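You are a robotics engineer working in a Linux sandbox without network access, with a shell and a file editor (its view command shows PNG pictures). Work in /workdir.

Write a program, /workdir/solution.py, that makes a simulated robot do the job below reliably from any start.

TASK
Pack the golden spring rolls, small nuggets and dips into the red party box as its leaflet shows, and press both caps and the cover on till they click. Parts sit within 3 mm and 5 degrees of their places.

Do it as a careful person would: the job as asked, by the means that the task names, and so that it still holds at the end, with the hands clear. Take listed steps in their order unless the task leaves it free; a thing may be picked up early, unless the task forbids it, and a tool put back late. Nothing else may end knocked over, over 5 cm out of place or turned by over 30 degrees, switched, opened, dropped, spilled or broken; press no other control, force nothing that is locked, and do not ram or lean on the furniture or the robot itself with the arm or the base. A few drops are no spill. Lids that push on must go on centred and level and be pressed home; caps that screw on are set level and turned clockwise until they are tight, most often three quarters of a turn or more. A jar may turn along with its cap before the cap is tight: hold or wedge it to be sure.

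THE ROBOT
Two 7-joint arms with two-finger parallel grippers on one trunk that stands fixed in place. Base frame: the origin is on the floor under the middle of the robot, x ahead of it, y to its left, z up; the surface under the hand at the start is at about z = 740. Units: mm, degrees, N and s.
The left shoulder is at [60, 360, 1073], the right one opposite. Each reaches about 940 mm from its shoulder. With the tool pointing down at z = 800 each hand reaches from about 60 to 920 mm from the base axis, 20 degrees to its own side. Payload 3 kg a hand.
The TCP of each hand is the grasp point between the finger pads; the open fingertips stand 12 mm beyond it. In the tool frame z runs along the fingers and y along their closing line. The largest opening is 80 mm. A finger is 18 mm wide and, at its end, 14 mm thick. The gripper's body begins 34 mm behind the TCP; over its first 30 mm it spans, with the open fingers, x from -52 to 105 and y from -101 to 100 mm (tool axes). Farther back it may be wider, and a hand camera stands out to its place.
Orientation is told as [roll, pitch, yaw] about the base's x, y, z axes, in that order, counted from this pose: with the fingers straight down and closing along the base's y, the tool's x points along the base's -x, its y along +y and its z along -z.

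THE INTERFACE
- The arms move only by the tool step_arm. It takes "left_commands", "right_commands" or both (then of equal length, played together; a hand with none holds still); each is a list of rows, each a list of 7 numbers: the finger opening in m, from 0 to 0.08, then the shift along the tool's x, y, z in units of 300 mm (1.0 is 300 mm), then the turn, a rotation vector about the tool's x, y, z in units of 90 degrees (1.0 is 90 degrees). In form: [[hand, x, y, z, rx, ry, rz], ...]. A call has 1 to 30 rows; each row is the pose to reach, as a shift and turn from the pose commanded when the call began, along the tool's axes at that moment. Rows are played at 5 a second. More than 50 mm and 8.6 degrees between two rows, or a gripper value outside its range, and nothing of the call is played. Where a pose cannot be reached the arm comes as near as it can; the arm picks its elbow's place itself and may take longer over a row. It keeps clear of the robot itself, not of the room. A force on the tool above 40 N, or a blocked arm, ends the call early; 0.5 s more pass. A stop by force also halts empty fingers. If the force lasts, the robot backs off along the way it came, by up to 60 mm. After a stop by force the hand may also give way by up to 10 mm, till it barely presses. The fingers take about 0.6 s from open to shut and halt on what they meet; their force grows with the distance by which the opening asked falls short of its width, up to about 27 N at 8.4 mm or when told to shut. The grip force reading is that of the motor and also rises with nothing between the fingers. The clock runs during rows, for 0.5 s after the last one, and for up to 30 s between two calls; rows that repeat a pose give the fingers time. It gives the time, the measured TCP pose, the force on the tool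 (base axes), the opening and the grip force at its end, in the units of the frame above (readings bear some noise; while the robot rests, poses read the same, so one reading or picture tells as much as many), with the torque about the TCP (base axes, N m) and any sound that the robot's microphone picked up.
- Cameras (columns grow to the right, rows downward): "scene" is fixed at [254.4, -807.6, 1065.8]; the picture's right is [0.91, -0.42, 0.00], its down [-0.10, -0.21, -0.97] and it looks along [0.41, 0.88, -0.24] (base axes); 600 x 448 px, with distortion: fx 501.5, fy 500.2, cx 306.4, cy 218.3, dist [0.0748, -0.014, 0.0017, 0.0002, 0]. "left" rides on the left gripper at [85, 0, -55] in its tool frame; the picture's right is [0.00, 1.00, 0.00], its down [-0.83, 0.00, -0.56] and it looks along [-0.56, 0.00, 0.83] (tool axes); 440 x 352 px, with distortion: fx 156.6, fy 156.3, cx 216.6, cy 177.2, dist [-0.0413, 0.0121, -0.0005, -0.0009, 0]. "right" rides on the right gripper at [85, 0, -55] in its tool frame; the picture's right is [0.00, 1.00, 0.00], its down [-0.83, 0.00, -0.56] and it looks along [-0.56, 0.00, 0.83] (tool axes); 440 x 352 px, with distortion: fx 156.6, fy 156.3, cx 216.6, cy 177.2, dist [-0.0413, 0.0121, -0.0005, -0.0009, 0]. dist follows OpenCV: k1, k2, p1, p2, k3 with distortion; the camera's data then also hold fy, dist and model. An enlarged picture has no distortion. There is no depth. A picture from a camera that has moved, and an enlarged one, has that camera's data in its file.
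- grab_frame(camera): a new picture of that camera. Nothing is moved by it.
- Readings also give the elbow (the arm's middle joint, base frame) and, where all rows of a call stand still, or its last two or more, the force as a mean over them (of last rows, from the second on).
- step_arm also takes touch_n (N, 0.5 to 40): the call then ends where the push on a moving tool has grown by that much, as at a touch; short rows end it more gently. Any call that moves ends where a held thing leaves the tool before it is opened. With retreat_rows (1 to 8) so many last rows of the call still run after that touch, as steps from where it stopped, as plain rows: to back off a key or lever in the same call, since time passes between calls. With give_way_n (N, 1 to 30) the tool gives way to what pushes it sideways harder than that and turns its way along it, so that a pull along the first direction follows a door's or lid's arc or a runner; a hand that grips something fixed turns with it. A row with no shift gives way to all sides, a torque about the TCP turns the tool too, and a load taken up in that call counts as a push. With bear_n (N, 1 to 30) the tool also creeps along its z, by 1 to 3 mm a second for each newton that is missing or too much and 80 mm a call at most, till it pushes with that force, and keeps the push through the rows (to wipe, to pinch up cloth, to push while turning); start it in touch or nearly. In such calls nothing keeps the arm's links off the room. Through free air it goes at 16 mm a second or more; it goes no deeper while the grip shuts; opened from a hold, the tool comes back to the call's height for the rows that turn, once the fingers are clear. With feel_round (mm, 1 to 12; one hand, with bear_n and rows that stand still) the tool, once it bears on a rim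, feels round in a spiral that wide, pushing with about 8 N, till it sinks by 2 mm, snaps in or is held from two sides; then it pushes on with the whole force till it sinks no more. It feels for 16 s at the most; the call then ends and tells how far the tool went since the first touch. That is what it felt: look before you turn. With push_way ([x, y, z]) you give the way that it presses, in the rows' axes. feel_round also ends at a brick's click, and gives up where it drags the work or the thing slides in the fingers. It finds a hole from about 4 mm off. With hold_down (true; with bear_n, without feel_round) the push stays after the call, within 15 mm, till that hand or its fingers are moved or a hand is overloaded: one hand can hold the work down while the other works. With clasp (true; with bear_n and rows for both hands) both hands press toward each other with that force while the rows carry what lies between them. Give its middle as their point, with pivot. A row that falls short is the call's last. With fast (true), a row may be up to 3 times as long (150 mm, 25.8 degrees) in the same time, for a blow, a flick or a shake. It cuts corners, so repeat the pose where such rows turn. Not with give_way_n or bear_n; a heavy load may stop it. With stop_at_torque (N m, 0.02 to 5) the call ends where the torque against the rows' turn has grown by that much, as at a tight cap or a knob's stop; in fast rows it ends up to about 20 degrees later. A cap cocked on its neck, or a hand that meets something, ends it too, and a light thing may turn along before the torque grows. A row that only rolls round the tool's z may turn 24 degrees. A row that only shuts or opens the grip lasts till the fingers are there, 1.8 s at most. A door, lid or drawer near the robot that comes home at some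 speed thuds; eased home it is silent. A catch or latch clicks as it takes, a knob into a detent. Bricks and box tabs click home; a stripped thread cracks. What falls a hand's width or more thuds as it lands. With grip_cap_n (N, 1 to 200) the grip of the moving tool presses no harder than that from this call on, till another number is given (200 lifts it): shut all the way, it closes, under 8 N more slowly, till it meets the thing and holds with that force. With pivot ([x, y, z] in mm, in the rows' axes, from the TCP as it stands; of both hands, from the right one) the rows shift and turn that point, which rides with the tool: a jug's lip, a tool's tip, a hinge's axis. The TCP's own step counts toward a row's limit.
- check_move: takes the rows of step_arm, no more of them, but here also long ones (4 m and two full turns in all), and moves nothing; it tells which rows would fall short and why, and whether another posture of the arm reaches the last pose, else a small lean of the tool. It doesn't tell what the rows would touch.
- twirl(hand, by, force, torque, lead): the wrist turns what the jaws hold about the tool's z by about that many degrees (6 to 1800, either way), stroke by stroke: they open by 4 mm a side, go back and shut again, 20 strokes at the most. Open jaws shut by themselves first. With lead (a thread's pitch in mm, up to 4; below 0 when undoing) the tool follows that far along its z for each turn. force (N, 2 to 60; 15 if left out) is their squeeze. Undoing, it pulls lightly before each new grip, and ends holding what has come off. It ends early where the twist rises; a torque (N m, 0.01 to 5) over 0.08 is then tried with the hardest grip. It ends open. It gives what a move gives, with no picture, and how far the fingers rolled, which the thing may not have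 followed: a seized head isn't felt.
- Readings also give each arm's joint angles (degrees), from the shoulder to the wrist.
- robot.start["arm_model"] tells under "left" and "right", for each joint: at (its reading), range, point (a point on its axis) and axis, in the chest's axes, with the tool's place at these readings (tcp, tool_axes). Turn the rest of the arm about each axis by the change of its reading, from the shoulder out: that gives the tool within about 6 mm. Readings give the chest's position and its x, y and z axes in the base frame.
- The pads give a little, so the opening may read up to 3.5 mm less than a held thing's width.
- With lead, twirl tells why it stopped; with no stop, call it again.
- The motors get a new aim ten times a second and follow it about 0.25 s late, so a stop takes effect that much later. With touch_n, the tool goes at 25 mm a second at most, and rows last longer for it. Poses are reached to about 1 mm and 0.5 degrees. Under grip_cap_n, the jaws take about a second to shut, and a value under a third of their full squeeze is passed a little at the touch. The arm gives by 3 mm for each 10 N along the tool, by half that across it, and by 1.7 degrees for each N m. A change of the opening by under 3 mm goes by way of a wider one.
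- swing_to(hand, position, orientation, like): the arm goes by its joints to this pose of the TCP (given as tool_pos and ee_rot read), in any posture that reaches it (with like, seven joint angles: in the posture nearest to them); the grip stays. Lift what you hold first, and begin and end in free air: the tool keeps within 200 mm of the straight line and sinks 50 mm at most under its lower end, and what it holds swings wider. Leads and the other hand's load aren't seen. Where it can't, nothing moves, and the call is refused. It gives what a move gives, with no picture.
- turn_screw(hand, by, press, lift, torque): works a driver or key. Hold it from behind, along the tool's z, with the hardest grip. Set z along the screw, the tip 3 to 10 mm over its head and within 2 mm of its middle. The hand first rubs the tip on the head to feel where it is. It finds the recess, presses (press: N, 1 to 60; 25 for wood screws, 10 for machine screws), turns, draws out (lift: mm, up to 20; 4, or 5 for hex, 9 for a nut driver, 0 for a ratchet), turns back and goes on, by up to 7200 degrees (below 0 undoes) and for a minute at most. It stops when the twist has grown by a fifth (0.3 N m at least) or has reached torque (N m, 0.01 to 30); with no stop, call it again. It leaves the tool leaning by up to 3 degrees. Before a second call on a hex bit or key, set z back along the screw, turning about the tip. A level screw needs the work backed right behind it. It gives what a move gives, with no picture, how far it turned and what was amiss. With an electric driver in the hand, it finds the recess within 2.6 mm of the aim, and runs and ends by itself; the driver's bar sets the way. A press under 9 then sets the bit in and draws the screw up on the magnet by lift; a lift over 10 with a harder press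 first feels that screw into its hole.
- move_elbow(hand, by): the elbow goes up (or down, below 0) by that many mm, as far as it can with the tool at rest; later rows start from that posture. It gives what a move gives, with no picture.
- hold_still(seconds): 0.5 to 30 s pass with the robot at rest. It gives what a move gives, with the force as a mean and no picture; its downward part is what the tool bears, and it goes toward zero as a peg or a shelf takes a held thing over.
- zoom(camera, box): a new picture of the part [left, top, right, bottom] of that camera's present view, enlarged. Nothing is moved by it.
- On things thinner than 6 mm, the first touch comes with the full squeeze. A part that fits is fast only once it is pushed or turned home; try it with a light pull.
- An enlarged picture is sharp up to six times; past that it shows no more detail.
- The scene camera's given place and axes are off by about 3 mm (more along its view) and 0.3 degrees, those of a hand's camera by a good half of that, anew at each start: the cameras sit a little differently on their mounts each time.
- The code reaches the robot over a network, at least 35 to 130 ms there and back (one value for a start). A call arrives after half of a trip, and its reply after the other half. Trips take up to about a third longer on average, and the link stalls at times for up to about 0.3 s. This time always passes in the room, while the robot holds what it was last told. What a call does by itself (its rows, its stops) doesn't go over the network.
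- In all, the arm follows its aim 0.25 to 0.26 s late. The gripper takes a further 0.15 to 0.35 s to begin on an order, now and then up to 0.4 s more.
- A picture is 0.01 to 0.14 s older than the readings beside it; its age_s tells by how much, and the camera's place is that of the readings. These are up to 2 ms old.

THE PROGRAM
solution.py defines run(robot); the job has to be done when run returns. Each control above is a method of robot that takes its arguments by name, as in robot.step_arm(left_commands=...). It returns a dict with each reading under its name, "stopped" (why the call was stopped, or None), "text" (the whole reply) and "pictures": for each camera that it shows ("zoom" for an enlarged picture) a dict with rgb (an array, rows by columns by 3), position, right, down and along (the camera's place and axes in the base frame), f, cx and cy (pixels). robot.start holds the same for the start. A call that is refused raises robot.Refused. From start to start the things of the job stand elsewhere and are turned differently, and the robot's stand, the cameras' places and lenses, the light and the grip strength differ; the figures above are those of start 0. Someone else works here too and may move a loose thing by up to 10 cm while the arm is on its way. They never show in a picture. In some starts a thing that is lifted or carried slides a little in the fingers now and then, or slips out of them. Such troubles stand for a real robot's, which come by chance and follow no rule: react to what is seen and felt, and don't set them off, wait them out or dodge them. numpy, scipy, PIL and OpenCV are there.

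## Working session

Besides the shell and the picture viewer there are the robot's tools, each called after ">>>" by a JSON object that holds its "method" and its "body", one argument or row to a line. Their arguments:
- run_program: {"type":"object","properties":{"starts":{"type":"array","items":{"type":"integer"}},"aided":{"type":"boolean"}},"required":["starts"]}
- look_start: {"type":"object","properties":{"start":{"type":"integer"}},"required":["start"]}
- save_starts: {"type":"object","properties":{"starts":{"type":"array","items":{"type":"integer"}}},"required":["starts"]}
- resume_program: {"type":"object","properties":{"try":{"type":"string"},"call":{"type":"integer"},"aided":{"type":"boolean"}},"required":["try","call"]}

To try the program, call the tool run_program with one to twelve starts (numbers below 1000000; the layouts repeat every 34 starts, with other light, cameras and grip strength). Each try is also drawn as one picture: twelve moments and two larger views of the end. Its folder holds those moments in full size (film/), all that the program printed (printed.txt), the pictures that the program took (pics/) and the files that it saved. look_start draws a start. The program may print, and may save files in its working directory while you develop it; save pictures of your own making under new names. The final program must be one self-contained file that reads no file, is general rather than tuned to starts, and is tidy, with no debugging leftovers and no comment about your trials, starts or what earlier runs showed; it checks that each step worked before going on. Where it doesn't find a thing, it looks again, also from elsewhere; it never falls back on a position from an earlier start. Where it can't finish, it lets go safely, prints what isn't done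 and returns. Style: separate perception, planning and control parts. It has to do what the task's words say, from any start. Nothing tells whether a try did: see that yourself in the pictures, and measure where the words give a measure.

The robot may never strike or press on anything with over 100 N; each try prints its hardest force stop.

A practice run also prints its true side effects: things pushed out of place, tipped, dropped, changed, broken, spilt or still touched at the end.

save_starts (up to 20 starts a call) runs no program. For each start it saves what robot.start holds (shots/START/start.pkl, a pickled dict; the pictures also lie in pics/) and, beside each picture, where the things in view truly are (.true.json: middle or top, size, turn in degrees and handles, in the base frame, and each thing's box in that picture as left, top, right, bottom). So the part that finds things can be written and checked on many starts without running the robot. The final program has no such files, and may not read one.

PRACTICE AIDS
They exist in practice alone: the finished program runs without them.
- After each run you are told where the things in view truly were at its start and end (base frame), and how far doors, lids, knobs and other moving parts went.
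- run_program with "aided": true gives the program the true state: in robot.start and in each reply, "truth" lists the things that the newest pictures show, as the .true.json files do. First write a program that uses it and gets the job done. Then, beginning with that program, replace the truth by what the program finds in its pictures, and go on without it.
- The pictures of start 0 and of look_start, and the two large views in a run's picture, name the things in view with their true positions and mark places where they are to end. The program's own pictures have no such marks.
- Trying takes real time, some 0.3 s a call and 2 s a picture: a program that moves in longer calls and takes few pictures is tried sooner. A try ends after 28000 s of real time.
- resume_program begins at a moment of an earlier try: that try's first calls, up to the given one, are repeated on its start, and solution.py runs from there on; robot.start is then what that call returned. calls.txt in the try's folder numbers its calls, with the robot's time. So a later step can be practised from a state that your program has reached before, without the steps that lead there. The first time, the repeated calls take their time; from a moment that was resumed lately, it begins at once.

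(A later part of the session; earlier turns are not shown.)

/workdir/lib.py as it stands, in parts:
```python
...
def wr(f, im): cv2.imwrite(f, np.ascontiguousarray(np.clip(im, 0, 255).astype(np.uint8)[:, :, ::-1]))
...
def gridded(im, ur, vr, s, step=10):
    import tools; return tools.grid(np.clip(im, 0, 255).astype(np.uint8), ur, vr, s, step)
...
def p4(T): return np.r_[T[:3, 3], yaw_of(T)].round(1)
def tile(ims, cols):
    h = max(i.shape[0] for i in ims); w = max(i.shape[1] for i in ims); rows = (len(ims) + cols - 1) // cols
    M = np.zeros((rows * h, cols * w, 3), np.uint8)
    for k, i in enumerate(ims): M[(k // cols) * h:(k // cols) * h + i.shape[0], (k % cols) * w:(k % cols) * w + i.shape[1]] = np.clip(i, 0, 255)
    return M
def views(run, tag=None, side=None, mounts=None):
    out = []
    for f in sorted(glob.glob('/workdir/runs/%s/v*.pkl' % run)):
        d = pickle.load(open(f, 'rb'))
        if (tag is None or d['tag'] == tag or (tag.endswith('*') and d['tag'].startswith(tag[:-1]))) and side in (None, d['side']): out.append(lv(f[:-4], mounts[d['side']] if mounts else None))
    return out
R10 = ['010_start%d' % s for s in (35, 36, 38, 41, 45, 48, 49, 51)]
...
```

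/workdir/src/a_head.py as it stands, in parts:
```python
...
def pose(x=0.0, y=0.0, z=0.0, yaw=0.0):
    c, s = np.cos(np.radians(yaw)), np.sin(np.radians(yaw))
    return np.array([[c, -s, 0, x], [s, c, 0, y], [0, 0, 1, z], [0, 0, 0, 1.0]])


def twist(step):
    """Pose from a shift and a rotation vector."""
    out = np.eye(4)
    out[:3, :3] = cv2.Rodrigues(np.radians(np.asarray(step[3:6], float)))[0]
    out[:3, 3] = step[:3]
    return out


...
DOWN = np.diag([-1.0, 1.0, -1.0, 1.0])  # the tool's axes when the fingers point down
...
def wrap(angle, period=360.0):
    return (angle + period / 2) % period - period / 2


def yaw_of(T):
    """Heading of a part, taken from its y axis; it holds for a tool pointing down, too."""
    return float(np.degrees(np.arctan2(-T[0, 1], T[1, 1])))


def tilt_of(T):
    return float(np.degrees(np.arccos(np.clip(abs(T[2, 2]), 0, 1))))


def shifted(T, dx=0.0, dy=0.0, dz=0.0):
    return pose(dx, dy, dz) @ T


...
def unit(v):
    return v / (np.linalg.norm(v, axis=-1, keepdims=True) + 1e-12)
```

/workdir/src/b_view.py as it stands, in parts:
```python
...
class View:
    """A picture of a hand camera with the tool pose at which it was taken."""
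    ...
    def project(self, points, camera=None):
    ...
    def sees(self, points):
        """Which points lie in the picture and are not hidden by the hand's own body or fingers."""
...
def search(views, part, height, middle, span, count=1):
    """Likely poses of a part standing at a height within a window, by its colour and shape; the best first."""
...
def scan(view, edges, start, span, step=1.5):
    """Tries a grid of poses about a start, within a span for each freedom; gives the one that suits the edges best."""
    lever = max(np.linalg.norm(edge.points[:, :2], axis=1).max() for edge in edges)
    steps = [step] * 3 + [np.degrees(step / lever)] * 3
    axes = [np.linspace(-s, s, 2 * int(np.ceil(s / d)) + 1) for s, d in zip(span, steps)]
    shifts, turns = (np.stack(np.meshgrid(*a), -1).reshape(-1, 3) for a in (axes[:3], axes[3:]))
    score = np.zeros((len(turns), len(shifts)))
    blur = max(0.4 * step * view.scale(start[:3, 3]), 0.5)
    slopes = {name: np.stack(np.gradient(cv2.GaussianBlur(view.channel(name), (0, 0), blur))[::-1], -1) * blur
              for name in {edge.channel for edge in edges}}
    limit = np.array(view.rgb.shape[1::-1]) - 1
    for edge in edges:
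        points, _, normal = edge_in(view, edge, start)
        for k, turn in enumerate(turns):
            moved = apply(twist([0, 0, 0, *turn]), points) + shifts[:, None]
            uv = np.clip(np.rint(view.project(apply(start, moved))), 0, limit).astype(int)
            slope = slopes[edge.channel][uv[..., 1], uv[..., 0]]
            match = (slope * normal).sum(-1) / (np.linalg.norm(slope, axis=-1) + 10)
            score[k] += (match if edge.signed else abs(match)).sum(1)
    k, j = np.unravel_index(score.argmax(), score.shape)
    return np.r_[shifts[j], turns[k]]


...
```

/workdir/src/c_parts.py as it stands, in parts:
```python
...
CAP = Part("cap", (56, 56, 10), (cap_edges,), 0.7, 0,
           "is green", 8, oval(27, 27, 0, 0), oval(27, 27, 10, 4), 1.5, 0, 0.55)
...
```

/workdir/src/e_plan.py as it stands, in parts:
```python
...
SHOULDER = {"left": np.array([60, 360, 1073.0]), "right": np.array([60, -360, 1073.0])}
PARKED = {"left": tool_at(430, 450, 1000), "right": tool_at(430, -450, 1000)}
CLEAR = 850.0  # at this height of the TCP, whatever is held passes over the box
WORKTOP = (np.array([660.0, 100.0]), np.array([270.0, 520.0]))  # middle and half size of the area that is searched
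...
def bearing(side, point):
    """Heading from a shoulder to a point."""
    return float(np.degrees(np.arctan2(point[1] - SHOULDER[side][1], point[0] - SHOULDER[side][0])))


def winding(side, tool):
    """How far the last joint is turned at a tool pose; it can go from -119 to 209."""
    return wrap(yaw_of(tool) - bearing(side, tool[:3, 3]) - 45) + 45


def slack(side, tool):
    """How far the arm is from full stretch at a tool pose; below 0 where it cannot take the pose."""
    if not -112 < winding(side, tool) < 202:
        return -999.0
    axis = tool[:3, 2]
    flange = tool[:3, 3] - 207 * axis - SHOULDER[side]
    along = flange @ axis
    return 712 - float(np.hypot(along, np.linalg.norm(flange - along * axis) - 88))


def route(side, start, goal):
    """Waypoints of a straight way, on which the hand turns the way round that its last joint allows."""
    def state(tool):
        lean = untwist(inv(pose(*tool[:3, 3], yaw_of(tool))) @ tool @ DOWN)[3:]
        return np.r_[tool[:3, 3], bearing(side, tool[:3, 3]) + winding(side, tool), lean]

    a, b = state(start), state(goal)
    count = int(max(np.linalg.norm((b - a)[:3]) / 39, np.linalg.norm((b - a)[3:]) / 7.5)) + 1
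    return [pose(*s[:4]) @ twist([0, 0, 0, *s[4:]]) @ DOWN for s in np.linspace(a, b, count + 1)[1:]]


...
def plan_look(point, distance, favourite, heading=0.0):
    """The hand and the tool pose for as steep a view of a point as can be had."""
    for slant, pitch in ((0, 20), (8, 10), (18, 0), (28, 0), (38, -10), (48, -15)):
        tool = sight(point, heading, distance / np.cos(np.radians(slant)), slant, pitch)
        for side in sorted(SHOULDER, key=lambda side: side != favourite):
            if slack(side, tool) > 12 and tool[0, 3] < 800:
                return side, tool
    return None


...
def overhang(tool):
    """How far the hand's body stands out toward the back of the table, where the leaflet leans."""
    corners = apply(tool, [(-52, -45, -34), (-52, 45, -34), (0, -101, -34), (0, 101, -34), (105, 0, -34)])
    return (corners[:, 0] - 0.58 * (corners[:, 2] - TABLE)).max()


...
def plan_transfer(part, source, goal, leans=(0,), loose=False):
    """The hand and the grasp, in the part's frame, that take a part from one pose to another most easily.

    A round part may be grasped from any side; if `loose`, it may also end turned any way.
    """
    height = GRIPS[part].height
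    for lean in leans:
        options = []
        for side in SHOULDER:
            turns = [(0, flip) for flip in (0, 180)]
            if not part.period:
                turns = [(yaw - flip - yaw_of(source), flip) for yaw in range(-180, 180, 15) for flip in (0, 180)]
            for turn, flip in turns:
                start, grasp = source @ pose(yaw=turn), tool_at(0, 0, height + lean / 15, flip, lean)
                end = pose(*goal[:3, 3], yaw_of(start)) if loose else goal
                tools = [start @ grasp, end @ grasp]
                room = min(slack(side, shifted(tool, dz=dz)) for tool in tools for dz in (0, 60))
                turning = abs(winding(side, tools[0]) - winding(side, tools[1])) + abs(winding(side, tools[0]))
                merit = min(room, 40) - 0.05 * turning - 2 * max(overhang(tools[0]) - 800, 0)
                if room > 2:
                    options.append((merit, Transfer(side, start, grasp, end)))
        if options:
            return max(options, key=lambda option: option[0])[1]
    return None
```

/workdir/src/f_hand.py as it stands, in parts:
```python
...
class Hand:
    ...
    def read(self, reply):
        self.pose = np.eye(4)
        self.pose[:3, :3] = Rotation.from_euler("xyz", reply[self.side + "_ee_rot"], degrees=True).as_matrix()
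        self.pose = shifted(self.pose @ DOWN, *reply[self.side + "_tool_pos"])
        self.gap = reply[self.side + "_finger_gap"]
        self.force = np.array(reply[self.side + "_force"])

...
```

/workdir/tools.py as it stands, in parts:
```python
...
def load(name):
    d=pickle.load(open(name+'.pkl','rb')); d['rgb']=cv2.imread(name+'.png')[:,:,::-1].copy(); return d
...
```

```bash
cd /workdir && cat src/h_pack.py src/dev.py lib.py; ls; ls runs | tail -20
```

```text
# =====================================================================================
# Control: packing
# =====================================================================================

Hold = namedtuple("Hold", "hand piece offset")  # offset: the part's pose in the tool's frame
RIM = TABLE + 52


class Packer:
    def __init__(self, robot):
        self.scout = Scout(robot)
        self.vacant = []  # where parts have been taken from

    def aim_grasp(self, piece, plan):
        """Looks again from over the grasp; gives the part's pose, or None if it is no longer there."""
        hand, part = self.scout.use(plan.side), piece.part
        tool = plan.source @ plan.grasp
        hand.travel(tool @ pose(z=-60 - part.size[0] / 6), opening=80)
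        DEV['tag'] = 'over ' + part.name  # DEV
        views = [hand.look_over(piece.pose[:3, 3] + (0, 0, part.face), part.size[0] / 2 + 15), piece.view]
        fit, _ = measure(views, part, piece.pose, (3, 3, 3, 0, 0, 3), None, [piece.shape])
        level = LEVELS[abs(LEVELS - fit.pose[2, 3]).argmin()]
        log('  over z', '%.1f' % fit.pose[2, 3], '%.2f' % fit.spread[2])  # DEV
        fit, _ = measure(views, part, at_height(fit.pose, level), (3, 3, 0, 0, 0, 3), None, [piece.shape])
        alone, _ = measure(views[:1], part, fit.pose, (3, 3, 0, 0, 0, 3), None, [piece.shape])
        log('  over', views[0].name, p4(fit.pose), '%.2f' % fit.support, versus(part, fit.pose), 'alone %.2f' % alone.support, p4(inv(fit.pose) @ alone.pose))  # DEV
        if alone.support < 0.75 * part.proof or apart(alone.pose, fit.pose) > 2.5:
            return None
        return fit.pose if part.period else pose(*fit.pose[:3, 3], yaw_of(plan.source))

    def pick(self, piece, plan):
        """Takes a part up; gives the hold, or None."""
        part, grip = piece.part, GRIPS[piece.part]
        source = self.aim_grasp(piece, plan)
        if source is None:
            return None
        hand, tool = self.scout.hand, source @ plan.grasp
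        hand.move(shifted(tool, dz=22), opening=grip.opening, rest=2)
        hand.settle(shifted(tool, dz=22))
        if hand.move(tool, step=3.5, touch_n=3):
            log('  at grasp', untwist(inv(tool) @ hand.pose), hand.force)  # DEV
            snap(hand, 'open', part, source)  # DEV
            hand.fingers(0, grip_cap_n=grip.force)
            log('  gap', hand.gap, hand.force)  # DEV
            snap(hand, 'shut', part, source)  # DEV
            if abs(hand.gap - grip.width) < 3 and hand.move(shifted(tool, dz=25), step=8, rest=0):
                self.vacant.append(source)
                return Hold(hand, piece._replace(pose=source), inv(plan.grasp))
            hand.fingers(grip.opening)
        log('  pick failed', untwist(inv(tool) @ hand.pose), hand.force)  # DEV
        hand.move(at_height(hand.aim, CLEAR))
        return None

    def holds(self, hold):
        return abs(hold.hand.gap - GRIPS[hold.piece.part].width) < 3

    def lower(self, hold, seat, drop, entry):
        """Brings the held part down on a seat, or to `drop` over it; gives how far short it ended."""
        hand = hold.hand
        tool = shifted(seat, dz=drop) @ inv(hold.offset)
        above = shifted(tool, dz=entry - seat[2, 3] - drop)
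        hand.move(above, rest=2)
        hand.settle(above)
        if hand.move(tool if drop else shifted(tool, dz=-4), step=3, touch_n=3) and drop:
            hand.settle(tool)
        log('  down', untwist(inv(tool) @ hand.pose), hand.force)  # DEV
        return hand.pose[2, 3] - tool[2, 3]

    def let_go(self, hold):
        hand = hold.hand
        hand.fingers(GRIPS[hold.piece.part].let_go)
        log('  let go', hand.gap, hand.force)  # DEV
        hand.move(shifted(hand.aim, dz=24), step=8, rest=0)
        hand.move(at_height(hand.aim, CLEAR), rest=0)

    def put(self, hold, place):
        scout, hand, part = self.scout, hold.hand, place.part
        def seat():
            return scout.box @ pose(y=place.aside) @ place.pose
        for _ in range(3):
            hand.travel(at_height(seat() @ inv(hold.offset), CLEAR + 10))
            if not self.holds(hold):
                log('  LOST')  # DEV
                return False
            DEV['tag'] = 'hover ' + part.name  # DEV
            before = scout.box
            if not scout.see_box():
                scout.follow_box()
            if apart(before, scout.box) < 10:
                break
        snap(hand, 'held', part, hand.pose @ hold.offset)  # DEV
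        short = self.lower(hold, seat(), GRIPS[part].drop, RIM + 5)
        if part in (CAP, COVER):  # DEV
            probe(hand, 18)  # DEV
        self.let_go(hold)
        return True

    def bring_near(self, piece):
        """Sets a part that is too far for an upright grasp down where another one has been."""
        spots = sorted(self.vacant, key=lambda spot: apart(spot, piece.pose))
        for spot in spots:
            if apart(spot, self.scout.box) > 200 and max(slack(side, spot @ tool_at(0, 0, 20)) for side in SHOULDER) > 25:
                plan = plan_transfer(piece.part, piece.pose, spot, range(5, 41, 5), loose=True)
                if plan:
                    log('  bring near', plan.side, p4(plan.source), p4(plan.goal), tilt_of(plan.grasp))  # DEV
                    hold = self.pick(piece, plan)
                    if hold:
                        self.vacant.pop()
                        hold.hand.travel(at_height(plan.goal @ plan.grasp, CLEAR))
                        self.lower(hold, plan.goal, 0, plan.goal[2, 3] + 12)
                        self.let_go(hold)
                        return self.scout.look_closely(piece.part, plan.goal)
                    return None
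        raise Unfinished("the %s is out of reach" % piece.part.name)

    def inspect(self, place, shape):
        """The part at a place, in the box's frame, or None."""
        scout, part = self.scout, place.part
        middle = apply(scout.box @ place.pose, (0, 0, part.face))
        scout.face(middle, 200)
        DEV['tag'] = 'check ' + part.name  # DEV
        if not scout.see_box():
            scout.follow_box()
        view = scout.hand.look_over(middle, part.size[0] / 2 + 20)
        fit, _ = measure([view], part, scout.box @ place.pose, span=(8, 8, 0, 0, 0, 6), shapes=[shape])
        log('  CHECK', view.name, p4(inv(scout.box @ place.pose) @ fit.pose), '%.2f' % fit.support, versus(part, scout.box @ place.pose, True))  # DEV
        return inv(scout.box) @ fit.pose if fit.support > 0.75 * part.proof else None

    def drag(self, part, start, goal):
        """Slides a piece of food into place under the shut fingertips."""
        hand = self.scout.hand
        touch = tool_at(0, 0, part.size[2] + TIP, 90)
        if slack(hand.side, start @ touch) < 0:
            touch = touch @ pose(yaw=180)
        hand.travel(shifted(start @ touch, dz=15), opening=0)
        hand.settle(shifted(start @ touch, dz=15))
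        hand.move(shifted(start @ touch, dz=-4), step=2, touch_n=2)
        log('  drag touch', untwist(inv(start @ touch) @ hand.pose), hand.force)  # DEV
        hand.move(rest=5, bear_n=4)
        hand.move(at_height(goal @ touch, hand.aim[2, 3]), step=1, rest=3, bear_n=4)
        log('  drag end', untwist(inv(goal @ touch) @ hand.pose), hand.force)  # DEV
        hand.move(at_height(hand.aim, CLEAR), rest=0)

    def pack(self, place):
        scout, part = self.scout, place.part
        for _ in range(4):
            piece = scout.find(part)
            plan = plan_transfer(part, piece.pose, scout.box @ place.pose)
            if plan is None:
                piece = self.bring_near(piece)
                plan = piece and plan_transfer(part, piece.pose, scout.box @ place.pose)
            log('plan', plan and (plan.side, p4(plan.source @ plan.grasp), p4(plan.goal @ plan.grasp)))  # DEV
            hold = plan and self.pick(piece, plan)
            if hold and self.put(hold, place):
                lies = self.inspect(place, piece.shape)
                if part in (CAP, COVER):  # DEV
                    dev_press(self, place)  # DEV
                for _ in range(3):
                    if part in (ROLL, NUGGET) and lies is not None and (apart(lies, place.pose) > 1.8 or abs(yaw_of(inv(place.pose) @ lies)) > 3):
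                        self.drag(part, scout.box @ lies, scout.box @ place.pose)
                        lies = self.inspect(place, piece.shape)
                scout.packed.append(place)
                return
            scout.sightings.pop(part, None)
        raise Unfinished("the %s could not be placed" % part.name)


def run(robot):
    robot = Spy(robot)  # DEV
    packer = Packer(robot)
    scout = packer.scout
    try:
        scout.survey()
        scout.find_box()
        for side in ("right", "left"):
            scout.calibrate(side)
        for place in dev_places(LEAFLET):
            log('==', place.part.name, p4(place.pose))  # DEV
            packer.pack(place)
    except Unfinished as trouble:
        print("Not finished:", trouble)


# ---- development harness
import pickle as _pk, time as _time
np.set_printoptions(precision=1, suppress=True, linewidth=200)
DEV = dict(n=0, tag='', truth=[], t=0, call=0)
_logf = open('log.txt', 'w')
def log(*a):
    print('[%d %.0f]' % (DEV['call'], DEV['t']), *a, file=_logf); _logf.flush()
class Spy:
    def __init__(s, r): s._r = r; s.start = r.start; s.Refused = r.Refused; DEV['truth'] = r.start.get('truth', [])
    def __getattr__(s, n):
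        f = getattr(s._r, n)
        def g(**k):
            r = f(**k); DEV['call'] += 1
            DEV['t'] = r.get('t', DEV['t'])
            if r.get('pictures'): DEV['truth'] = r.get('truth', []); DEV['pic'] = list(r['pictures'].values())[0]
            if n != 'check_move':
                odd = [l for l in r['text'].split('\n') if not l.startswith(('left_', 'right_', 'chest', 't: ', 'left joints', 'right joints', 'stops so far', 'taken', 'truth')) and ' times; it has' not in l]
                odd = [o.replace('the force on the tool changed by as much as was asked; the commanded pose', 'TOUCH')[:40 if 'as much as was asked' in o else 220] for o in odd]
                if odd: log('   !', odd)
            return r
        return g
_look = Hand.look
def _look2(self, *a, **k):
    v = _look(self, *a, **k); DEV['n'] += 1; v.name = 'v%03d' % DEV['n']
    pic = {k: x for k, x in DEV['pic'].items() if k != 'rgb'}
    _pk.dump(dict(pic=pic, tool=v.tool, mount=self.mount, gap=v.gap, side=self.side, tag=DEV['tag'], truth=DEV['truth'], call=DEV['call'], balance=self.balance, extra=DEV.pop('extra', None)), open(v.name + '.pkl', 'wb'))
    cv2.imwrite(v.name + '.png', DEV['pic']['rgb'][:, :, ::-1])
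    return v
Hand.look = _look2
def tpose(t): return pose(*t['centre'], t['yaw'])
def truths(name): return [t for t in DEV['truth'] if name in t['name']]
def p4(T): return np.r_[T[:3, 3], yaw_of(T)].round(1)
_NAME = {'roll': 'spring', 'mustard dip': 'mustard', 'chili dip': 'chili'}
def versus(part, T, full=False):
    c = [t for t in truths(_NAME.get(part.name, part.name)) if 'stand' not in t['name']]
    if not c: return 'T?'
    t = min(c, key=lambda t: np.linalg.norm(np.array(t['centre']) - T[:3, 3]))
    e = p4(inv(T) @ shifted(tpose(t), dz=-t['size'][2] / 2) @ pose(yaw=90 * (part in (DIVIDER, RACK)))); e[3] = wrap(e[3], 180) * (part.period > 0)
    return 'T%s t%d' % (e, t['tilt'])
def snap(hand, tag, part, T):
    DEV['tag'] = tag + ' ' + part.name; DEV['extra'] = T
    v = hand.look_over(hand.pose[:3, 3] + (0, 0, -5), part.size[0] / 2 + 12); log('  snap', tag, v.name, versus(part, T), hand.gap)
def probe(hand, top):
    for _ in range(14):
        hand.move(shifted(hand.aim, dz=-1.0 if abs(hand.force[2]) < 10 else -1.5), rest=2); log('    probe', hand.pose[:3, 3], hand.force, hand.gap)
        if abs(hand.force[2]) > top: break
    hand.move(shifted(hand.pose, dz=0.5))
def dev_press(p, place):
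    h = p.scout.hand; tool = p.scout.box @ place.pose @ tool_at(0, 0, place.part.size[2] + 12)
    tool = tool_at(*tool[:3, 3])
    h.travel(shifted(tool, dz=20), opening=0, grip_cap_n=200); h.move(shifted(tool, dz=-6), step=2, touch_n=3); log('  press touch', h.pose[:3, 3])
    probe(h, 30); h.move(at_height(h.aim, CLEAR)); p.inspect(place, place.part.shapes[0])
def dev_places(places): return places
import pickle, glob, sys, os, json
for f in sorted(glob.glob('/workdir/src/[a-e]_*.py')): exec(compile(open(f).read(), f, 'exec'))
np.set_printoptions(precision=2, suppress=True, linewidth=200)
def lv(name, mount=None):
    d = pickle.load(open(name + '.pkl', 'rb')); pic = dict(d['pic']); pic['rgb'] = cv2.imread(name + '.png')[:, :, ::-1]
    v = View(pic, d['tool'], d['mount'] if mount is None else mount, d['gap'], d['balance'] if 'balance' in d else bal(os.path.dirname(name), d['side'])); v.d = d; v.name = name; v.raw = pic['rgb'].copy(); return v
_B = {}
def bal(run, side):
    if (run, side) not in _B:
        for f in sorted(glob.glob(run + '/v*.pkl')):
            if pickle.load(open(f, 'rb'))['side'] == side: _B[run, side] = white_balance(cv2.imread(f[:-4] + '.png')[:, :, ::-1]); break
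    return _B[run, side]
def wr(f, im): cv2.imwrite(f, np.ascontiguousarray(np.clip(im, 0, 255).astype(np.uint8)[:, :, ::-1]))
def ortho(v, T, ur, vr, s):
    us = np.arange(ur[0], ur[1], 1 / s); vs = np.arange(vr[1], vr[0], -1 / s)
    U, V = np.meshgrid(us, vs); P = apply(T, np.stack([U, V, 0 * U], -1))
    uv = v.project(P).astype(np.float32)
    return cv2.remap(v.raw, uv[..., 0], uv[..., 1], cv2.INTER_CUBIC)
def gridded(im, ur, vr, s, step=10):
    import tools; return tools.grid(np.clip(im, 0, 255).astype(np.uint8), ur, vr, s, step)
def tpose(t): return pose(*t['centre'], t['yaw'])
def p4(T): return np.r_[T[:3, 3], yaw_of(T)].round(1)
def tile(ims, cols):
    h = max(i.shape[0] for i in ims); w = max(i.shape[1] for i in ims); rows = (len(ims) + cols - 1) // cols
    M = np.zeros((rows * h, cols * w, 3), np.uint8)
    for k, i in enumerate(ims): M[(k // cols) * h:(k // cols) * h + i.shape[0], (k % cols) * w:(k % cols) * w + i.shape[1]] = np.clip(i, 0, 255)
    return M
def views(run, tag=None, side=None, mounts=None):
    out = []
    for f in sorted(glob.glob('/workdir/runs/%s/v*.pkl' % run)):
        d = pickle.load(open(f, 'rb'))
        if (tag is None or d['tag'] == tag or (tag.endswith('*') and d['tag'].startswith(tag[:-1]))) and side in (None, d['side']): out.append(lv(f[:-4], mounts[d['side']] if mounts else None))
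    return out
R10 = ['010_start%d' % s for s in (35, 36, 38, 41, 45, 48, 49, 51)]
def near_truth(v, name, p=None):
    c = [t for t in v.d['truth'] if name in t['name']]
    if p is None:
        ray = v.camera[:3, :3] @ np.r_[(np.array(v.rgb.shape[1::-1]) / 2 - v.centre) / v.f, 1]; p = v.eye + ray * (755 - v.eye[2]) / ray[2]
    return min(c, key=lambda t: np.hypot(*(np.array(t['centre']) - p)[:2])) if c else None
MM = pickle.load(open('/workdir/mounts.pkl', 'rb'))
def overlay(v, shape, T, s=2, col=(0, 255, 255)):
    im = cv2.resize(v.raw, None, fx=s, fy=s, interpolation=cv2.INTER_CUBIC)
    for e in shape(apply(inv(T), v.eye)):
        for u in edge_in(v, e, T)[1]: cv2.circle(im, tuple(np.rint((u + .5) * s - .5).astype(int).tolist()), 1, col, -1)
    return im
__pycache__
ba.py
base.py
ik.py
leaf.py
lib.py
mk.sh
mont.py
mounts.pkl
pics
runs
shots
solution.py
src
start0
t10.py
t11.py
t12.py
t13.py
t2.py
t3.py
t4.py
t5.py
t6.py
t7.py
t8.py
t9.py
t_cal.py
tools.py
viz
004_start0
005_start0
006_start0
007_start0
007_start1
007_start2
008_start0
009_start0
010_start35
010_start36
010_start38
010_start41
010_start45
010_start48
010_start49
010_start51
011_start35
011_start36
011_start41
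011_start48
```

```bash
cd /workdir && cat runs/011_start36/log.txt | cut -c1-200 | tail -90; ls runs/011_start36 | grep -v '^v[0-9]' ; cat runs/011_start36/printed.txt | head -30
```

```text
[296 506]   CHECK v093 [0.3 0.8 0.  0.6] 0.86 T[ 0.3  0.7 -0.5  0.9] t0
[296 506] == nugget [-2.  0.  4. 90.]
[299 514]   close nugget v094 0.88 [ 691.4 -200.7  744.    -3. ] 0.86 2 T[-0.4  0.7 -0.5  0. ] t0
[299 514] plan ('right', array([ 691.4, -200.7,  763.5,   -3. ]), array([563. , 119.1, 763.5,   2.1]))
[301 517]   over z 743.4 0.23
[301 517]   over v095 [ 691.3 -200.7  744.    -2.9] 0.82 T[-0.3  0.7 -0.5 -0.1] t0 alone 0.74 [-0.2 -0.   0.   0.1]
[304 522]   at grasp [ 0.7  0.4  0.4  0.  -0.2  0.2] [ 0.6 -0.2 -1.2]
[305 522]   snap open v096 T[-0.3  0.7 -0.5 -0.1] t0 49.9
[306 524]   gap 37.8 [-0.3  0.2 -0.3]
[307 524]   snap shut v097 T[-0.3  0.7 -0.5 -0.1] t0 37.8
[310 529]   box v098 [-0.3 -0.   0.  -0. ] 0.89 [0.9 0.5 0.4]
[311 529]   snap held v099 T[0.  0.1 0.5 0.9] t0 37.8
[316 536]   down [ 0.1  0.3 -0.8  0.1 -0.2  0. ] [-0.2 -0.3  1.2]
[317 538]   let go 46.6 [ 0.1 -0.5  0. ]
[322 548]   box v100 [ 0.5 -0.1  0.  -0.1] 0.92 [0.8 0.5 0.4]
[323 548]   CHECK v101 [0.5 0.7 0.  0.6] 0.83 T[ 0.1  1.  -0.5  0.9] t0
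[323 548] == nugget [54.  0.  4. 90.]
[326 556]   close nugget v102 0.88 [ 699.3 -264.1  744.    11.2] 0.89 4 T[-0.3  0.2 -0.5 -0.2] t0
[326 556] plan ('right', array([ 699.3, -264.1,  763.5,   11.2]), array([564.9,  63. , 763.5,   2.1]))
[328 559]   over z 743.1 0.24
[328 559]   over v103 [ 699.2 -264.   744.    10.4] 0.75 T[-0.2  0.1 -0.5  0.6] t0 alone 0.64 [ 0.2  0.2  0.  -0.6]
[331 564]   at grasp [ 0.   0.4 -0.8  0.1  0.1  0.1] [0.3 0.  0.5]
[332 564]   snap open v104 T[-0.2  0.1 -0.5  0.6] t0 50.2
[333 567]   gap 37.6 [-0.3  0.2  0.7]
[334 567]   snap shut v105 T[-0.2  0.1  0.5  0.6] t0 37.6
[337 572]   box v106 [ 0.2 -0.1  0.   0. ] 0.83 [1.  0.6 0.4]
[338 572]   snap held v107 T[ 0.7  0.3 -0.6  0.8] t0 37.6
[344 580]   down [ 0.2 -0.3  0.1  0.  -0.1  0.2] [ 0.3 -0.3  0.6]
[345 581]   let go 45.7 [ 0.  -1.   0.4]
[349 586]   box v108 [-0.3  0.1  0.   0.1] 0.88 [0.9 0.5 0.4]
[350 586]   CHECK v109 [-0.1 -1.3  0.   0.7] 0.87 T[-0.  -1.1 -0.5  0.8] t0
[350 586] == nugget [ -2.  -56.7   4.   90. ]
[352 589]   close nugget v110 0.89 [ 749.4 -128.2  744.     0.8] 0.68 6 T[ 0.6  0.2 -0.5  0.2] t0
[352 589] plan ('right', array([ 749.4, -128.2,  763.5,    0.8]), array([506.2, 116.9, 763.5,   2.2]))
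[354 592]   over z 743.4 0.32
[354 592]   over v111 [ 749.4 -128.2  744.     0.9] 0.65 T[ 0.6  0.2 -0.5  0.1] t0 alone 0.68 [-0.   0.   0.  -0.5]
[357 596]   at grasp [ 0.6  0.2  0.6  0.2 -0.  -0.1] [-0.6  0.7 -1. ]
[358 596]   snap open v112 T[ 0.6  0.2 -0.5  0.1] t0 49.5
[359 599]   gap 37.2 [-0.5 -0.6  0.2]
[360 599]   snap shut v113 T[ 0.6  0.2 -0.5  0.1] t0 37.2
[363 604]   box v114 [-0.8  0.3  0.  -0. ] 0.87 [0.9 0.8 0.5]
[364 604]   snap held v115 T[ 2.1 -0.5  1.1  0.8] t0 37.2
[369 611]   down [ 0.1  0.4 -0.3  0.2 -0.  -0.1] [ 0.4  0.2 -0.2]
[370 612]   let go 46.2 [0.6 0.1 0. ]
[374 617]   box v116 [0.7 0.  0.  0.1] 0.96 [0.8 0.5 0.4]
[375 617]   CHECK v117 [ 1.2  1.2  0.  -0.2] 0.85 T[ 1.6  2.  -0.5  0.8] t0
[375 617] == nugget [ 54.  -56.7   4.   90. ]
[377 622]   close nugget v118 0.88 [ 766.3 -255.2  744.     3.5] 0.79 10 T[ 0.7  0.1 -0.5  0.5] t0
[377 622] plan ('right', array([ 766.3, -255.2,  763.5,    3.5]), array([508.7,  61. , 763.5,   2.2]))
[379 624]   over z 744.1 0.31
[379 624]   over v119 [ 766.2 -255.2  744.     3.3] 0.81 T[ 0.8  0.2 -0.5  0.7] t0 alone 0.85 [-0.1 -0.   0.  -0.1]
[381 628]   at grasp [ 0.   0.1 -0.6 -0.1  0.2  0.1] [ 0.8 -0.1  0.7]
[382 628]   snap open v120 T[ 0.8  0.2 -0.5  0.7] t0 50.1
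[383 630]   gap 37.4 [0.  0.6 0. ]
[384 630]   snap shut v121 T[ 0.8  0.2 -0.5  0.7] t0 37.4
[387 636]   box v122 [ 0.2  0.2  0.  -0.1] 0.94 [1.  0.7 0.5]
[388 636]   snap held v123 T[ 1.2 -0.5 -0.6  1.6] t0 37.4
[395 644]   down [-0.1 -0.4  0.1 -0.   0.2  0.2] [-0.2 -0.5 -0.5]
[396 646]   let go 46.5 [ 0.   0.2 -0.6]
[400 650]   box v124 [-0.9 -0.2  0.   0.1] 0.91 [1.  0.5 0.4]
[401 650]   CHECK v125 [ 0.9 -1.5  0.   1.2] 0.87 T[ 1.4 -1.8 -0.5  1.8] t0
[401 650] == mustard dip [118.   42.5   4.  147. ]
[401 650] sightings mustard dip [(np.float64(0.98), 808.5, 16.5)]
[403 655]   close mustard dip v126 0.95 [804.4  16.9 740.   -0. ] 1.00 0 T[-0.4  0.1  0.   0. ] t0
[403 655]   bring near right [804.4  16.9 740.   30. ] [ 749.4 -128.2  744.    30. ] 14.999999999999996
[404 658]    ! ['right hand out of reach, approached as far as the arm can: row 13 (row 13: the arm is stretched; short by 3.0 mm and 7.0 degrees)']
[405 658]   over z 740.1 0.18
[405 658]   over v127 [804.4  16.9 740.   -0. ] 1.00 T[-0.4  0.1  0.   0. ] t0 alone 1.00 [ 0.  0.  0. -0.]
[408 666]   at grasp [ 0.2 -0.3  1.2  0.3  0.1 -0. ] [-0.3  0.1  0.2]
[409 666]   snap open v128 T[-0.3  0.3  0.   0. ] t0 62.0
[410 668]   gap 50.2 [-0.1  0.1  0.5]
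[411 668]   snap shut v129 T[-0.3  0.3  0.   0. ] t0 50.2
[415 676]    ! ['stopped in row 6 (right hand): TOUCH now']
[415 676]   down [-0.3 -0.8  0.6  0.3  0.1  0.1] [-0.6  0.   0. ]
[416 677]   let go 53.2 [ 0.  -0.7 -0.8]
[421 687]   close mustard dip v130 1.00 [ 748.4 -127.9  744.    -0. ] 0.99 0 T[ 0.6 -0.1  0.   0. ] t0
[421 687] plan ('right', array([ 748.4, -127.9,  780. ,   30. ]), array([610.1,   1.5, 780. ,  59.2]))
[423 690]   over z 744.8 0.26
[423 690]   over v131 [ 748.9 -127.8  744.    -0. ] 0.88 T[ 0.1 -0.2  0.   0. ] t0 alone 0.93 [ 0.2  0.1  0.  -0. ]
[429 698]   at grasp [-0.3  0.7  0.2  0.2 -0.1  0.2] [-0.2  0.2  0.2]
[430 698]   snap open v132 T[-0.  -0.2  0.   0. ] t0 62.2
[431 700]   gap 50.1 [ 0.7  0.8 -0.3]
[432 700]   snap shut v133 T[-0.  -0.2  0.   0. ] t0 50.1
[433 702]    ! ['stopped in row 4 (right hand): the held thing left the tool; the commanded pose is now the measured one']
[434 704]   pick failed [ -0.2   0.7 -25.1  -0.1  -0.3   0.2] [-0.8 -0.6 -0.4]
[435 705] sightings mustard dip [(np.float64(0.98), 808.5, 16.5)]
[450 730] sightings mustard dip [(np.float64(0.78), 744.0, -124.5)]
[453 738]   close mustard dip v141 0.99 [ 748.9 -119.7  740.    -0. ] 0.40 0 T[-4.9 -3.3  4.   0. ] t0
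[466 760] sightings mustard dip [(np.float64(0.73), 745.5, -120.0)]
[469 768]   close mustard dip v148 0.99 [ 748.7 -120.   740.    -0. ] 0.35 0 T[-4.7 -3.   4.   0. ] t0
calls.txt
film
film.png
log.txt
pics
printed.txt
solution.py
Not finished: no mustard dip was found
```

View /workdir/start0/pics/000_scene.png

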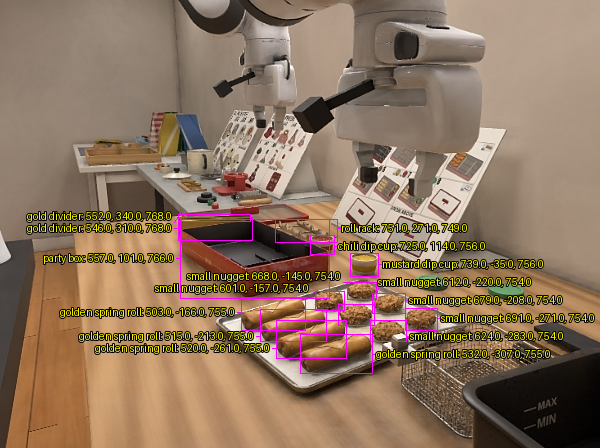

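```bash
cd /workdir && ls -t viz | head -40; ls shots | head -30; cat ik.py | head -60; cat t13.py
```

```text
a.png
b.png
m.png
m2.png
0
1
10
11
12
13
14
15
16
17
18
19
2
3
4
5
6
7
8
9
from lib import *
from scipy.optimize import least_squares
st=pickle.load(open('shots/0/start.pkl','rb'))
AM=st['arm_model']; CH=np.array([0,0,1073.])
def fk(side,q):
    m=AM[side]; T=np.eye(4)
    for ax,p,at,a in zip(m['axis'],m['point'],m['at'],q):
        R=np.eye(4); R[:3,:3]=cv2.Rodrigues(np.array(ax)*np.radians(a-at))[0]; p=np.array(p); R[:3,3]=p-R[:3,:3]@p
        T=T@R
    E=np.eye(4); E[:3,:3]=np.array(m['tool_axes']).T; E[:3,3]=m['tcp']
    return shifted(T@E,*CH)
def ik(side,G,q0=None):
    m=AM[side]; lo,hi=np.array(m['range']).T
    q0=np.array(m['at']) if q0 is None else q0
    r=least_squares(lambda q:np.r_[untwist(inv(G)@fk(side,q))*[1,1,1,5,5,5],0.002*(q-q0)],np.clip(q0,lo+.1,hi-.1),bounds=(lo,hi))
    return r.x,np.linalg.norm(r.fun[:6])
if __name__=='__main__':
    print(AM['left']['range'])
    az=13
    for yaw in (0,90,150,165,180):
      for lean in (0,15,20,25,30,35,40):
        q=np.array([13,50,0,50,0,100,13-yaw+0.]); best=0
        for r in range(760,920,4):
            x,y=60+r*np.cos(np.radians(az)),-360+r*np.sin(np.radians(az))
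            G=pose(x,y,756,az)@twist([0,0,0,0,-lean,0])@pose(yaw=yaw)@DOWN
            q1,e=ik('right',G,q)
            if e<0.5: best=r; q=q1
            elif best: break
        print(yaw,lean,best,q.round())
from lib import *
ims=[]
for r,n,part in ((36,23,DIVIDER),(36,24,DIVIDER),(41,53,DIVIDER),(35,39,RACK),(35,41,RACK),(35,43,RACK),(35,143,CHILI),(35,146,CHILI),(35,152,CAP),(36,57,ROLL),(41,109,NUGGET),(41,111,NUGGET)):
    v=lv('runs/011_start%d/v%03d'%(r,n)); T=v.d['extra']
    if T is None: T=at_height(tpose(near_truth(v,'rack')),744)@pose(yaw=90)
    ims.append(overlay(v,part.shapes[0],T,1.15)[:,:] if part not in (ROLL,NUGGET) else cv2.resize(v.raw,None,fx=1.15,fy=1.15))
wr('viz/a.png',tile(ims,3))
```

View /workdir/runs/011_start41/film.png

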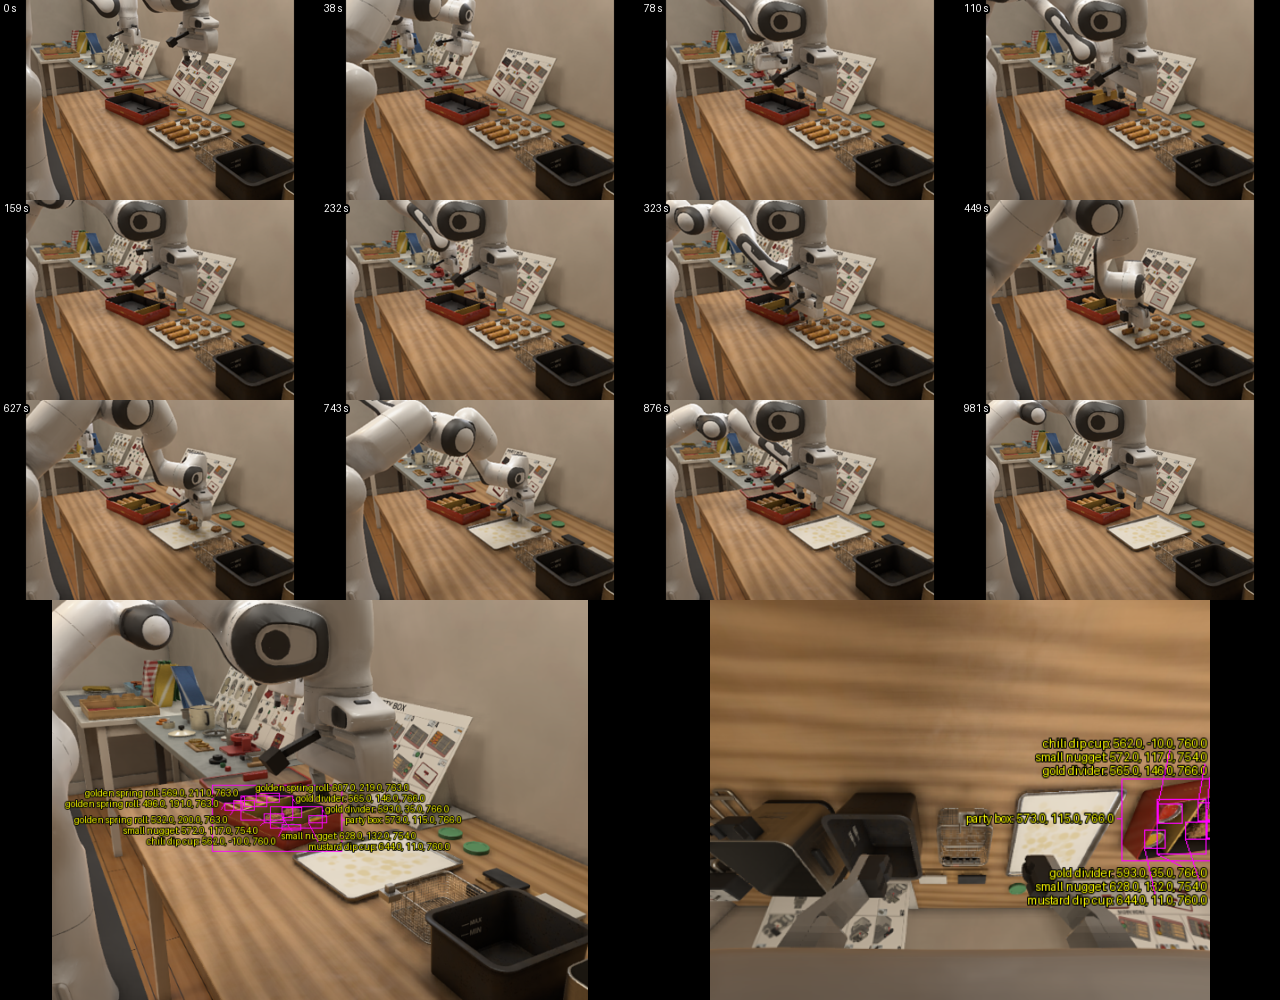

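```bash
cd /workdir && python3 - <<'EOF'
import re
p='src/e_plan.py'; s=open(p).read()
s=s.replace('''PARKED = {''','''WRIST = {"left": -45.0, "right": 45.0}  # the hand's heading, counted from the arm's, in the middle of its range
PARKED = {''')
s=s.replace('''    """How far the last joint is turned at a tool pose; it can go from -119 to 209."""
    return wrap(yaw_of(tool) - bearing(side, tool[:3, 3]) - 45) + 45''','''    """How far the last joint is turned from its middle at a tool pose; it can go 164 degrees either way."""
    return wrap(yaw_of(tool) - bearing(side, tool[:3, 3]) - WRIST[side])''')
s=s.replace('''    if not -112 < winding(side, tool) < 202:
        return -999.0
    axis = tool[:3, 2]
    flange = tool[:3, 3] - 207 * axis - SHOULDER[side]
    along = flange @ axis
    return 712 - float(np.hypot(along, np.linalg.norm(flange - along * axis) - 88))
''','''    return -999.0 if abs(winding(side, tool)) > 157 else 712 - stretch(side, tool)
''')
s=s.replace('''def slack(side, tool):''','''def stretch(side, tool):
    """Distance from the shoulder to the wrist at a tool pose."""
    axis = tool[:3, 2]
    flange = tool[:3, 3] - 207 * axis - SHOULDER[side]
    along = flange @ axis
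    return float(np.hypot(along, np.linalg.norm(flange - along * axis) - 88))


def slack(side, tool):''')
s=s.replace('''        return np.r_[tool[:3, 3], bearing(side, tool[:3, 3]) + winding(side, tool), lean]
''','''        return np.r_[tool[:3, 3], bearing(side, tool[:3, 3]) + WRIST[side] + winding(side, tool), lean]

    def within_reach(tool):
        inward = unit(SHOULDER[side][:2] - tool[:2, 3])
        while stretch(side, tool) > longest:
            tool = shifted(tool, *inward)
        return tool
''')
s=s.replace('''    count = int(max(np.linalg.norm((b - a)[:3]) / 39, np.linalg.norm((b - a)[3:]) / 7.5)) + 1
    return [pose(*s[:4]) @ twist([0, 0, 0, *s[4:]]) @ DOWN for s in np.linspace(a, b, count + 1)[1:]]''','''    longest = max(700.0, stretch(side, start), stretch(side, goal)) + 0.1
    count = int(max(np.linalg.norm((b - a)[:3]) / 39, np.linalg.norm((b - a)[3:]) / 7.5)) + 1
    return [within_reach(pose(*s[:4]) @ twist([0, 0, 0, *s[4:]]) @ DOWN) for s in np.linspace(a, b, count + 1)[1:]]''')
s=s.replace("if slack(side, tool) > 12 and tool[0, 3] < 800:","if slack(side, tool) > 12 and overhang(tool) < 800:")
s=s.replace("turning = abs(winding(side, tools[0]) - winding(side, tools[1])) + abs(winding(side, tools[0]))","first, last = (winding(side, tool) + WRIST[side] for tool in tools)\n                turning = abs(first) + abs(last - first)")
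open(p,'w').write(s)
p='src/b_view.py'; s=open(p).read()
s=s.replace("lever = max(np.linalg.norm(edge.points[:, :2], axis=1).max() for edge in edges)","lever = max(np.linalg.norm(edge.points[:, :2], axis=1).max(initial=1) for edge in edges)")
open(p,'w').write(s)
EOF
cat > t14.py <<'EOF'
from lib import *
for p in ((900,-248),(906,-156),(916,-157),(858,-248),(930,-100),(880,0)):
    r=plan_look(np.array([*p,748.]),169,'right')
    print(p, r and (r[0],p4(r[1]),tilt_of(r[1]),overhang(r[1]),slack(*r)))
    t=plan_transfer(CAP,pose(*p,740),pose(700,-200,744),range(5,41,5),loose=True)
    print('   ',t and (t.side,p4(t.source@t.grasp),tilt_of(t.grasp),overhang(t.source@t.grasp), slack(t.side,t.source@t.grasp)))
import json
for s in range(20):
    T=json.load(open(glob.glob('shots/%d/pics/*scene.true.json'%s)[0]))
    T=T if isinstance(T,list) else T.get('things',T)
    print(s,[(t['name'][:9],*np.round(t['centre'][:2]).astype(int).tolist()) for t in T if any(k in t['name'] for k in ('cap','cover','box','cup','rack'))])
EOF
python3 t14.py
```

```text
(900, -248) ('right', array([ 808.6, -248. ,  885.9,   -0. ]), 14.999999999999996, np.float64(738.6127383829763), 92.96738758311528)
    ('right', array([ 900. , -248. ,  756.7, -165. ]), 25.000000000000004, np.float64(924.7638235448403), 11.356637131296225)
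(906, -156) ('right', array([ 814.6, -156. ,  885.9,   -0. ]), 14.999999999999996, np.float64(744.6127383829763), 67.02769384930889)
    ('right', array([ 906. , -156. ,  757.3, -165. ]), 35.0, np.float64(909.1052975097535), 4.683307334852088)
(916, -157) ('right', array([ 824.6, -157. ,  885.9,   -0. ]), 14.999999999999996, np.float64(754.6127383829763), 57.688091446687736)
    None
(858, -248) ('right', array([ 819.2, -248. ,  877.6,   -0. ]), 10.000000000000012, np.float64(760.0648772483172), 66.7631465781019)
    ('right', array([ 858. , -248. ,  755.7,  135. ]), 10.000000000000012, np.float64(896.7359240088288), 4.258099293041255)
(930, -100) ('right', array([ 838.6, -100. ,  885.9,   -0. ]), 14.999999999999996, np.float64(768.6127383829763), 27.016074260173923)
    None
(880, 0) ('right', array([788.6,   0. , 885.9,  -0. ]), 14.999999999999996, np.float64(718.6127383829763), 32.57123468913994)
    None
0 [('party box', 557, 101), ('roll rack', 751, 271), ('chili dip', 725, 114), ('mustard d', 739, -35)]
1 [('party box', 608, 131), ('roll rack', 775, 178), ('chili dip', 764, 43), ('mustard d', 755, -30)]
2 [('party box', 562, 119), ('roll rack', 770, 205), ('chili dip', 706, 57), ('mustard d', 804, 17)]
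3 [('party box', 579, 99), ('roll rack', 761, 190), ('chili dip', 736, 61), ('mustard d', 752, -32)]
4 [('party box', 618, 98), ('roll rack', 780, 190), ('chili dip', 801, 58), ('mustard d', 766, -32)]
5 [('party box', 574, 125), ('roll rack', 764, 203), ('chili dip', 743, 71), ('mustard d', 777, -91)]
6 [('party box', 579, 115), ('roll rack', 761, 183), ('chili dip', 759, 56), ('mustard d', 766, -31)]
7 [('party box', 568, 115), ('roll rack', 770, 186), ('chili dip', 750, 54), ('mustard d', 742, -34)]
8 [('party box', 604, 123), ('roll rack', 774, 206), ('chili dip', 785, 53), ('mustard d', 737, -20)]
9 [('party box', 586, 119), ('roll rack', 771, 205), ('chili dip', 755, 76), ('mustard d', 764, -66)]
10 [('party box', 555, 116), ('roll rack', 771, 222), ('chili dip', 789, 67), ('mustard d', 712, 10)]
11 [('party box', 553, 116), ('roll rack', 728, 182), ('chili dip', 779, 50), ('mustard d', 699, 37)]
12 [('party box', 584, 113), ('roll rack', 769, 197), ('chili dip', 756, 41), ('mustard d', 784, -51)]
13 [('party box', 596, 112), ('roll rack', 773, 188), ('chili dip', 748, 43), ('mustard d', 773, -30)]
14 [('party box', 568, 89), ('roll rack', 779, 181), ('chili dip', 800, 48), ('mustard d', 742, -42)]
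15 [('party box', 570, 22), ('roll rack', 780, 90), ('chili dip', 740, -40), ('mustard d', 789, -129)]
16 [('party box', 573, 96), ('roll rack', 771, 215), ('chili dip', 786, 44), ('mustard d', 778, -34)]
17 [('party box', 573, 99), ('roll rack', 769, 203), ('chili dip', 772, 70), ('mustard d', 786, -6)]
18 [('party box', 560, 87), ('roll rack', 749, 187), ('chili dip', 761, 42), ('mustard d', 785, -35)]
19 [('party box', 560, 107), ('roll rack', 740, 187), ('chili dip', 785, 51), ('mustard d', 739, -30)]
```

```bash
cd /workdir && cat > t15.py <<'EOF'
from lib import *
from scipy import ndimage as ni
for s in range(20):
    st=pickle.load(open('shots/%d/start.pkl'%s,'rb'))
    pic=st['pictures']['scene']
    cam=np.eye(4); cam[:3,:3]=np.stack([pic['right'],pic['down'],pic['along']],1); cam[:3,3]=pic['position']
    v=View(pic,cam,np.eye(4),80,np.ones(3,np.float32))
    r,g,b=cv2.split(v.rgb); m=(g>1.15*r)&(g>1.05*b)
    lab,n=ni.label(m); out=[]
    for k in range(1,n+1):
        ys,xs=np.nonzero(lab==k)
        if len(xs)<60: continue
        u=np.array([[[xs.mean(),ys.mean()]]]); K=np.array([[v.f[0],0,v.centre[0]],[0,v.f[1],v.centre[1]],[0,0,1]])
        x=cv2.undistortPoints(u,K,np.array(v.dist))[0,0]; ray=cam[:3,:3]@np.r_[x,1]; p=v.eye+ray*(746-v.eye[2])/ray[2]
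        if p[0]<1000 and abs(p[1])<600: out.append((int(p[0]),int(p[1]),len(xs),int(np.hypot(p[0]-60,p[1]+360))))
    print(s,out)
EOF
python3 t15.py; grep -h "sightings cap\|close cap" runs/011*/log.txt
```

```text
0 [(806, -145, 358, 776), (895, -226, 426, 846)]
1 [(910, -137, 539, 879), (862, -242, 734, 811)]
2 [(884, -238, 138, 833), (872, -139, 105, 841)]
3 [(871, -174, 351, 832)]
4 [(850, -128, 481, 824), (857, -257, 585, 803)]
5 [(893, -225, 586, 844), (771, -229, 657, 723)]
6 [(798, -127, 424, 774), (857, -263, 553, 803)]
7 [(919, -147, 272, 885), (912, -241, 339, 860)]
8 [(888, -155, 440, 852), (859, -286, 630, 802)]
9 [(866, -202, 139, 821), (782, -224, 158, 734)]
10 [(833, -261, 164, 779), (872, -147, 179, 840)]
11 [(864, -262, 155, 810), (901, -157, 154, 865)]
12 []
13 [(850, -158, 455, 815), (863, -276, 638, 807)]
14 [(840, -222, 139, 792), (905, -148, 85, 871)]
15 [(929, -356, 143, 869), (896, -275, 107, 840)]
16 [(845, -219, 132, 798), (869, -132, 131, 840)]
17 [(895, -148, 663, 861), (803, -275, 1038, 747)]
18 [(837, -263, 144, 783), (876, -153, 139, 842)]
19 [(910, -286, 139, 853), (888, -168, 166, 850)]
[534 830] sightings cap [(np.float64(1.0), 858.0, -246.0), (np.float64(0.99), 904.5, -142.5)]
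[537 839]   close cap v149 0.96 [ 857.7 -248.4  740.    -0. ] 1.00 0 T?
[535 903] sightings cap [(np.float64(1.0), 900.0, -247.5), (np.float64(0.99), 906.0, -156.0)]
[549 930] sightings cap [(np.float64(1.0), 906.0, -156.0), (np.float64(0.99), 900.0, -249.0)]
[563 955] sightings cap [(np.float64(1.0), 898.5, -247.5), (np.float64(0.99), 904.5, -156.0)]
```

```bash
cd /workdir && cat > t16.py <<'EOF'
from lib import *
ims=[]
for r in R10:
    vs=views(r,'survey')[:6]
    us=np.arange(700,1050,1.0); ws=np.arange(-400,100,1.0)
    U,V=np.meshgrid(us,ws[::-1]); G=np.stack([U,V,740+0*U],-1)
    out=np.zeros(G.shape[:2]+(3,),np.uint8); near=np.full(G.shape[:2],np.inf)
    for v in vs:
        d=np.where(v.sees(G),np.linalg.norm(G-v.eye,axis=-1),np.inf); uv=v.project(G).astype(np.float32)
        im=cv2.remap(v.raw,uv[...,0],uv[...,1],cv2.INTER_CUBIC); b=d<near; out[b]=im[b]; near[b]=d[b]
    ims.append(gridded(out,(700,1050),(-400,100),1,50))
    print(r,[p4(s.pose)[:2] for s in search(vs,CAP,740,*WORKTOP,3)])
wr('viz/a.png',tile(ims,4))
EOF
python3 t16.py
```

```text
010_start35 [array([ 856.5, -241.5]), array([ 903., -141.])]
010_start36 [array([ 889.5, -157.5]), array([ 894. , -265.5])]
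010_start38 [array([ 843., -129.]), array([ 849. , -256.5])]
010_start41 [array([ 898.5, -243. ]), array([ 904.5, -151.5])]
010_start45 [array([ 891., -144.]), array([ 850.5, -250.5])]
010_start48 [array([ 843. , -241.5]), array([ 912. , -160.5])]
010_start49 [array([ 912. , -334.5]), array([ 885., -249.])]
010_start51 [array([ 892.5, -153. ]), array([ 801., -276.])]
```

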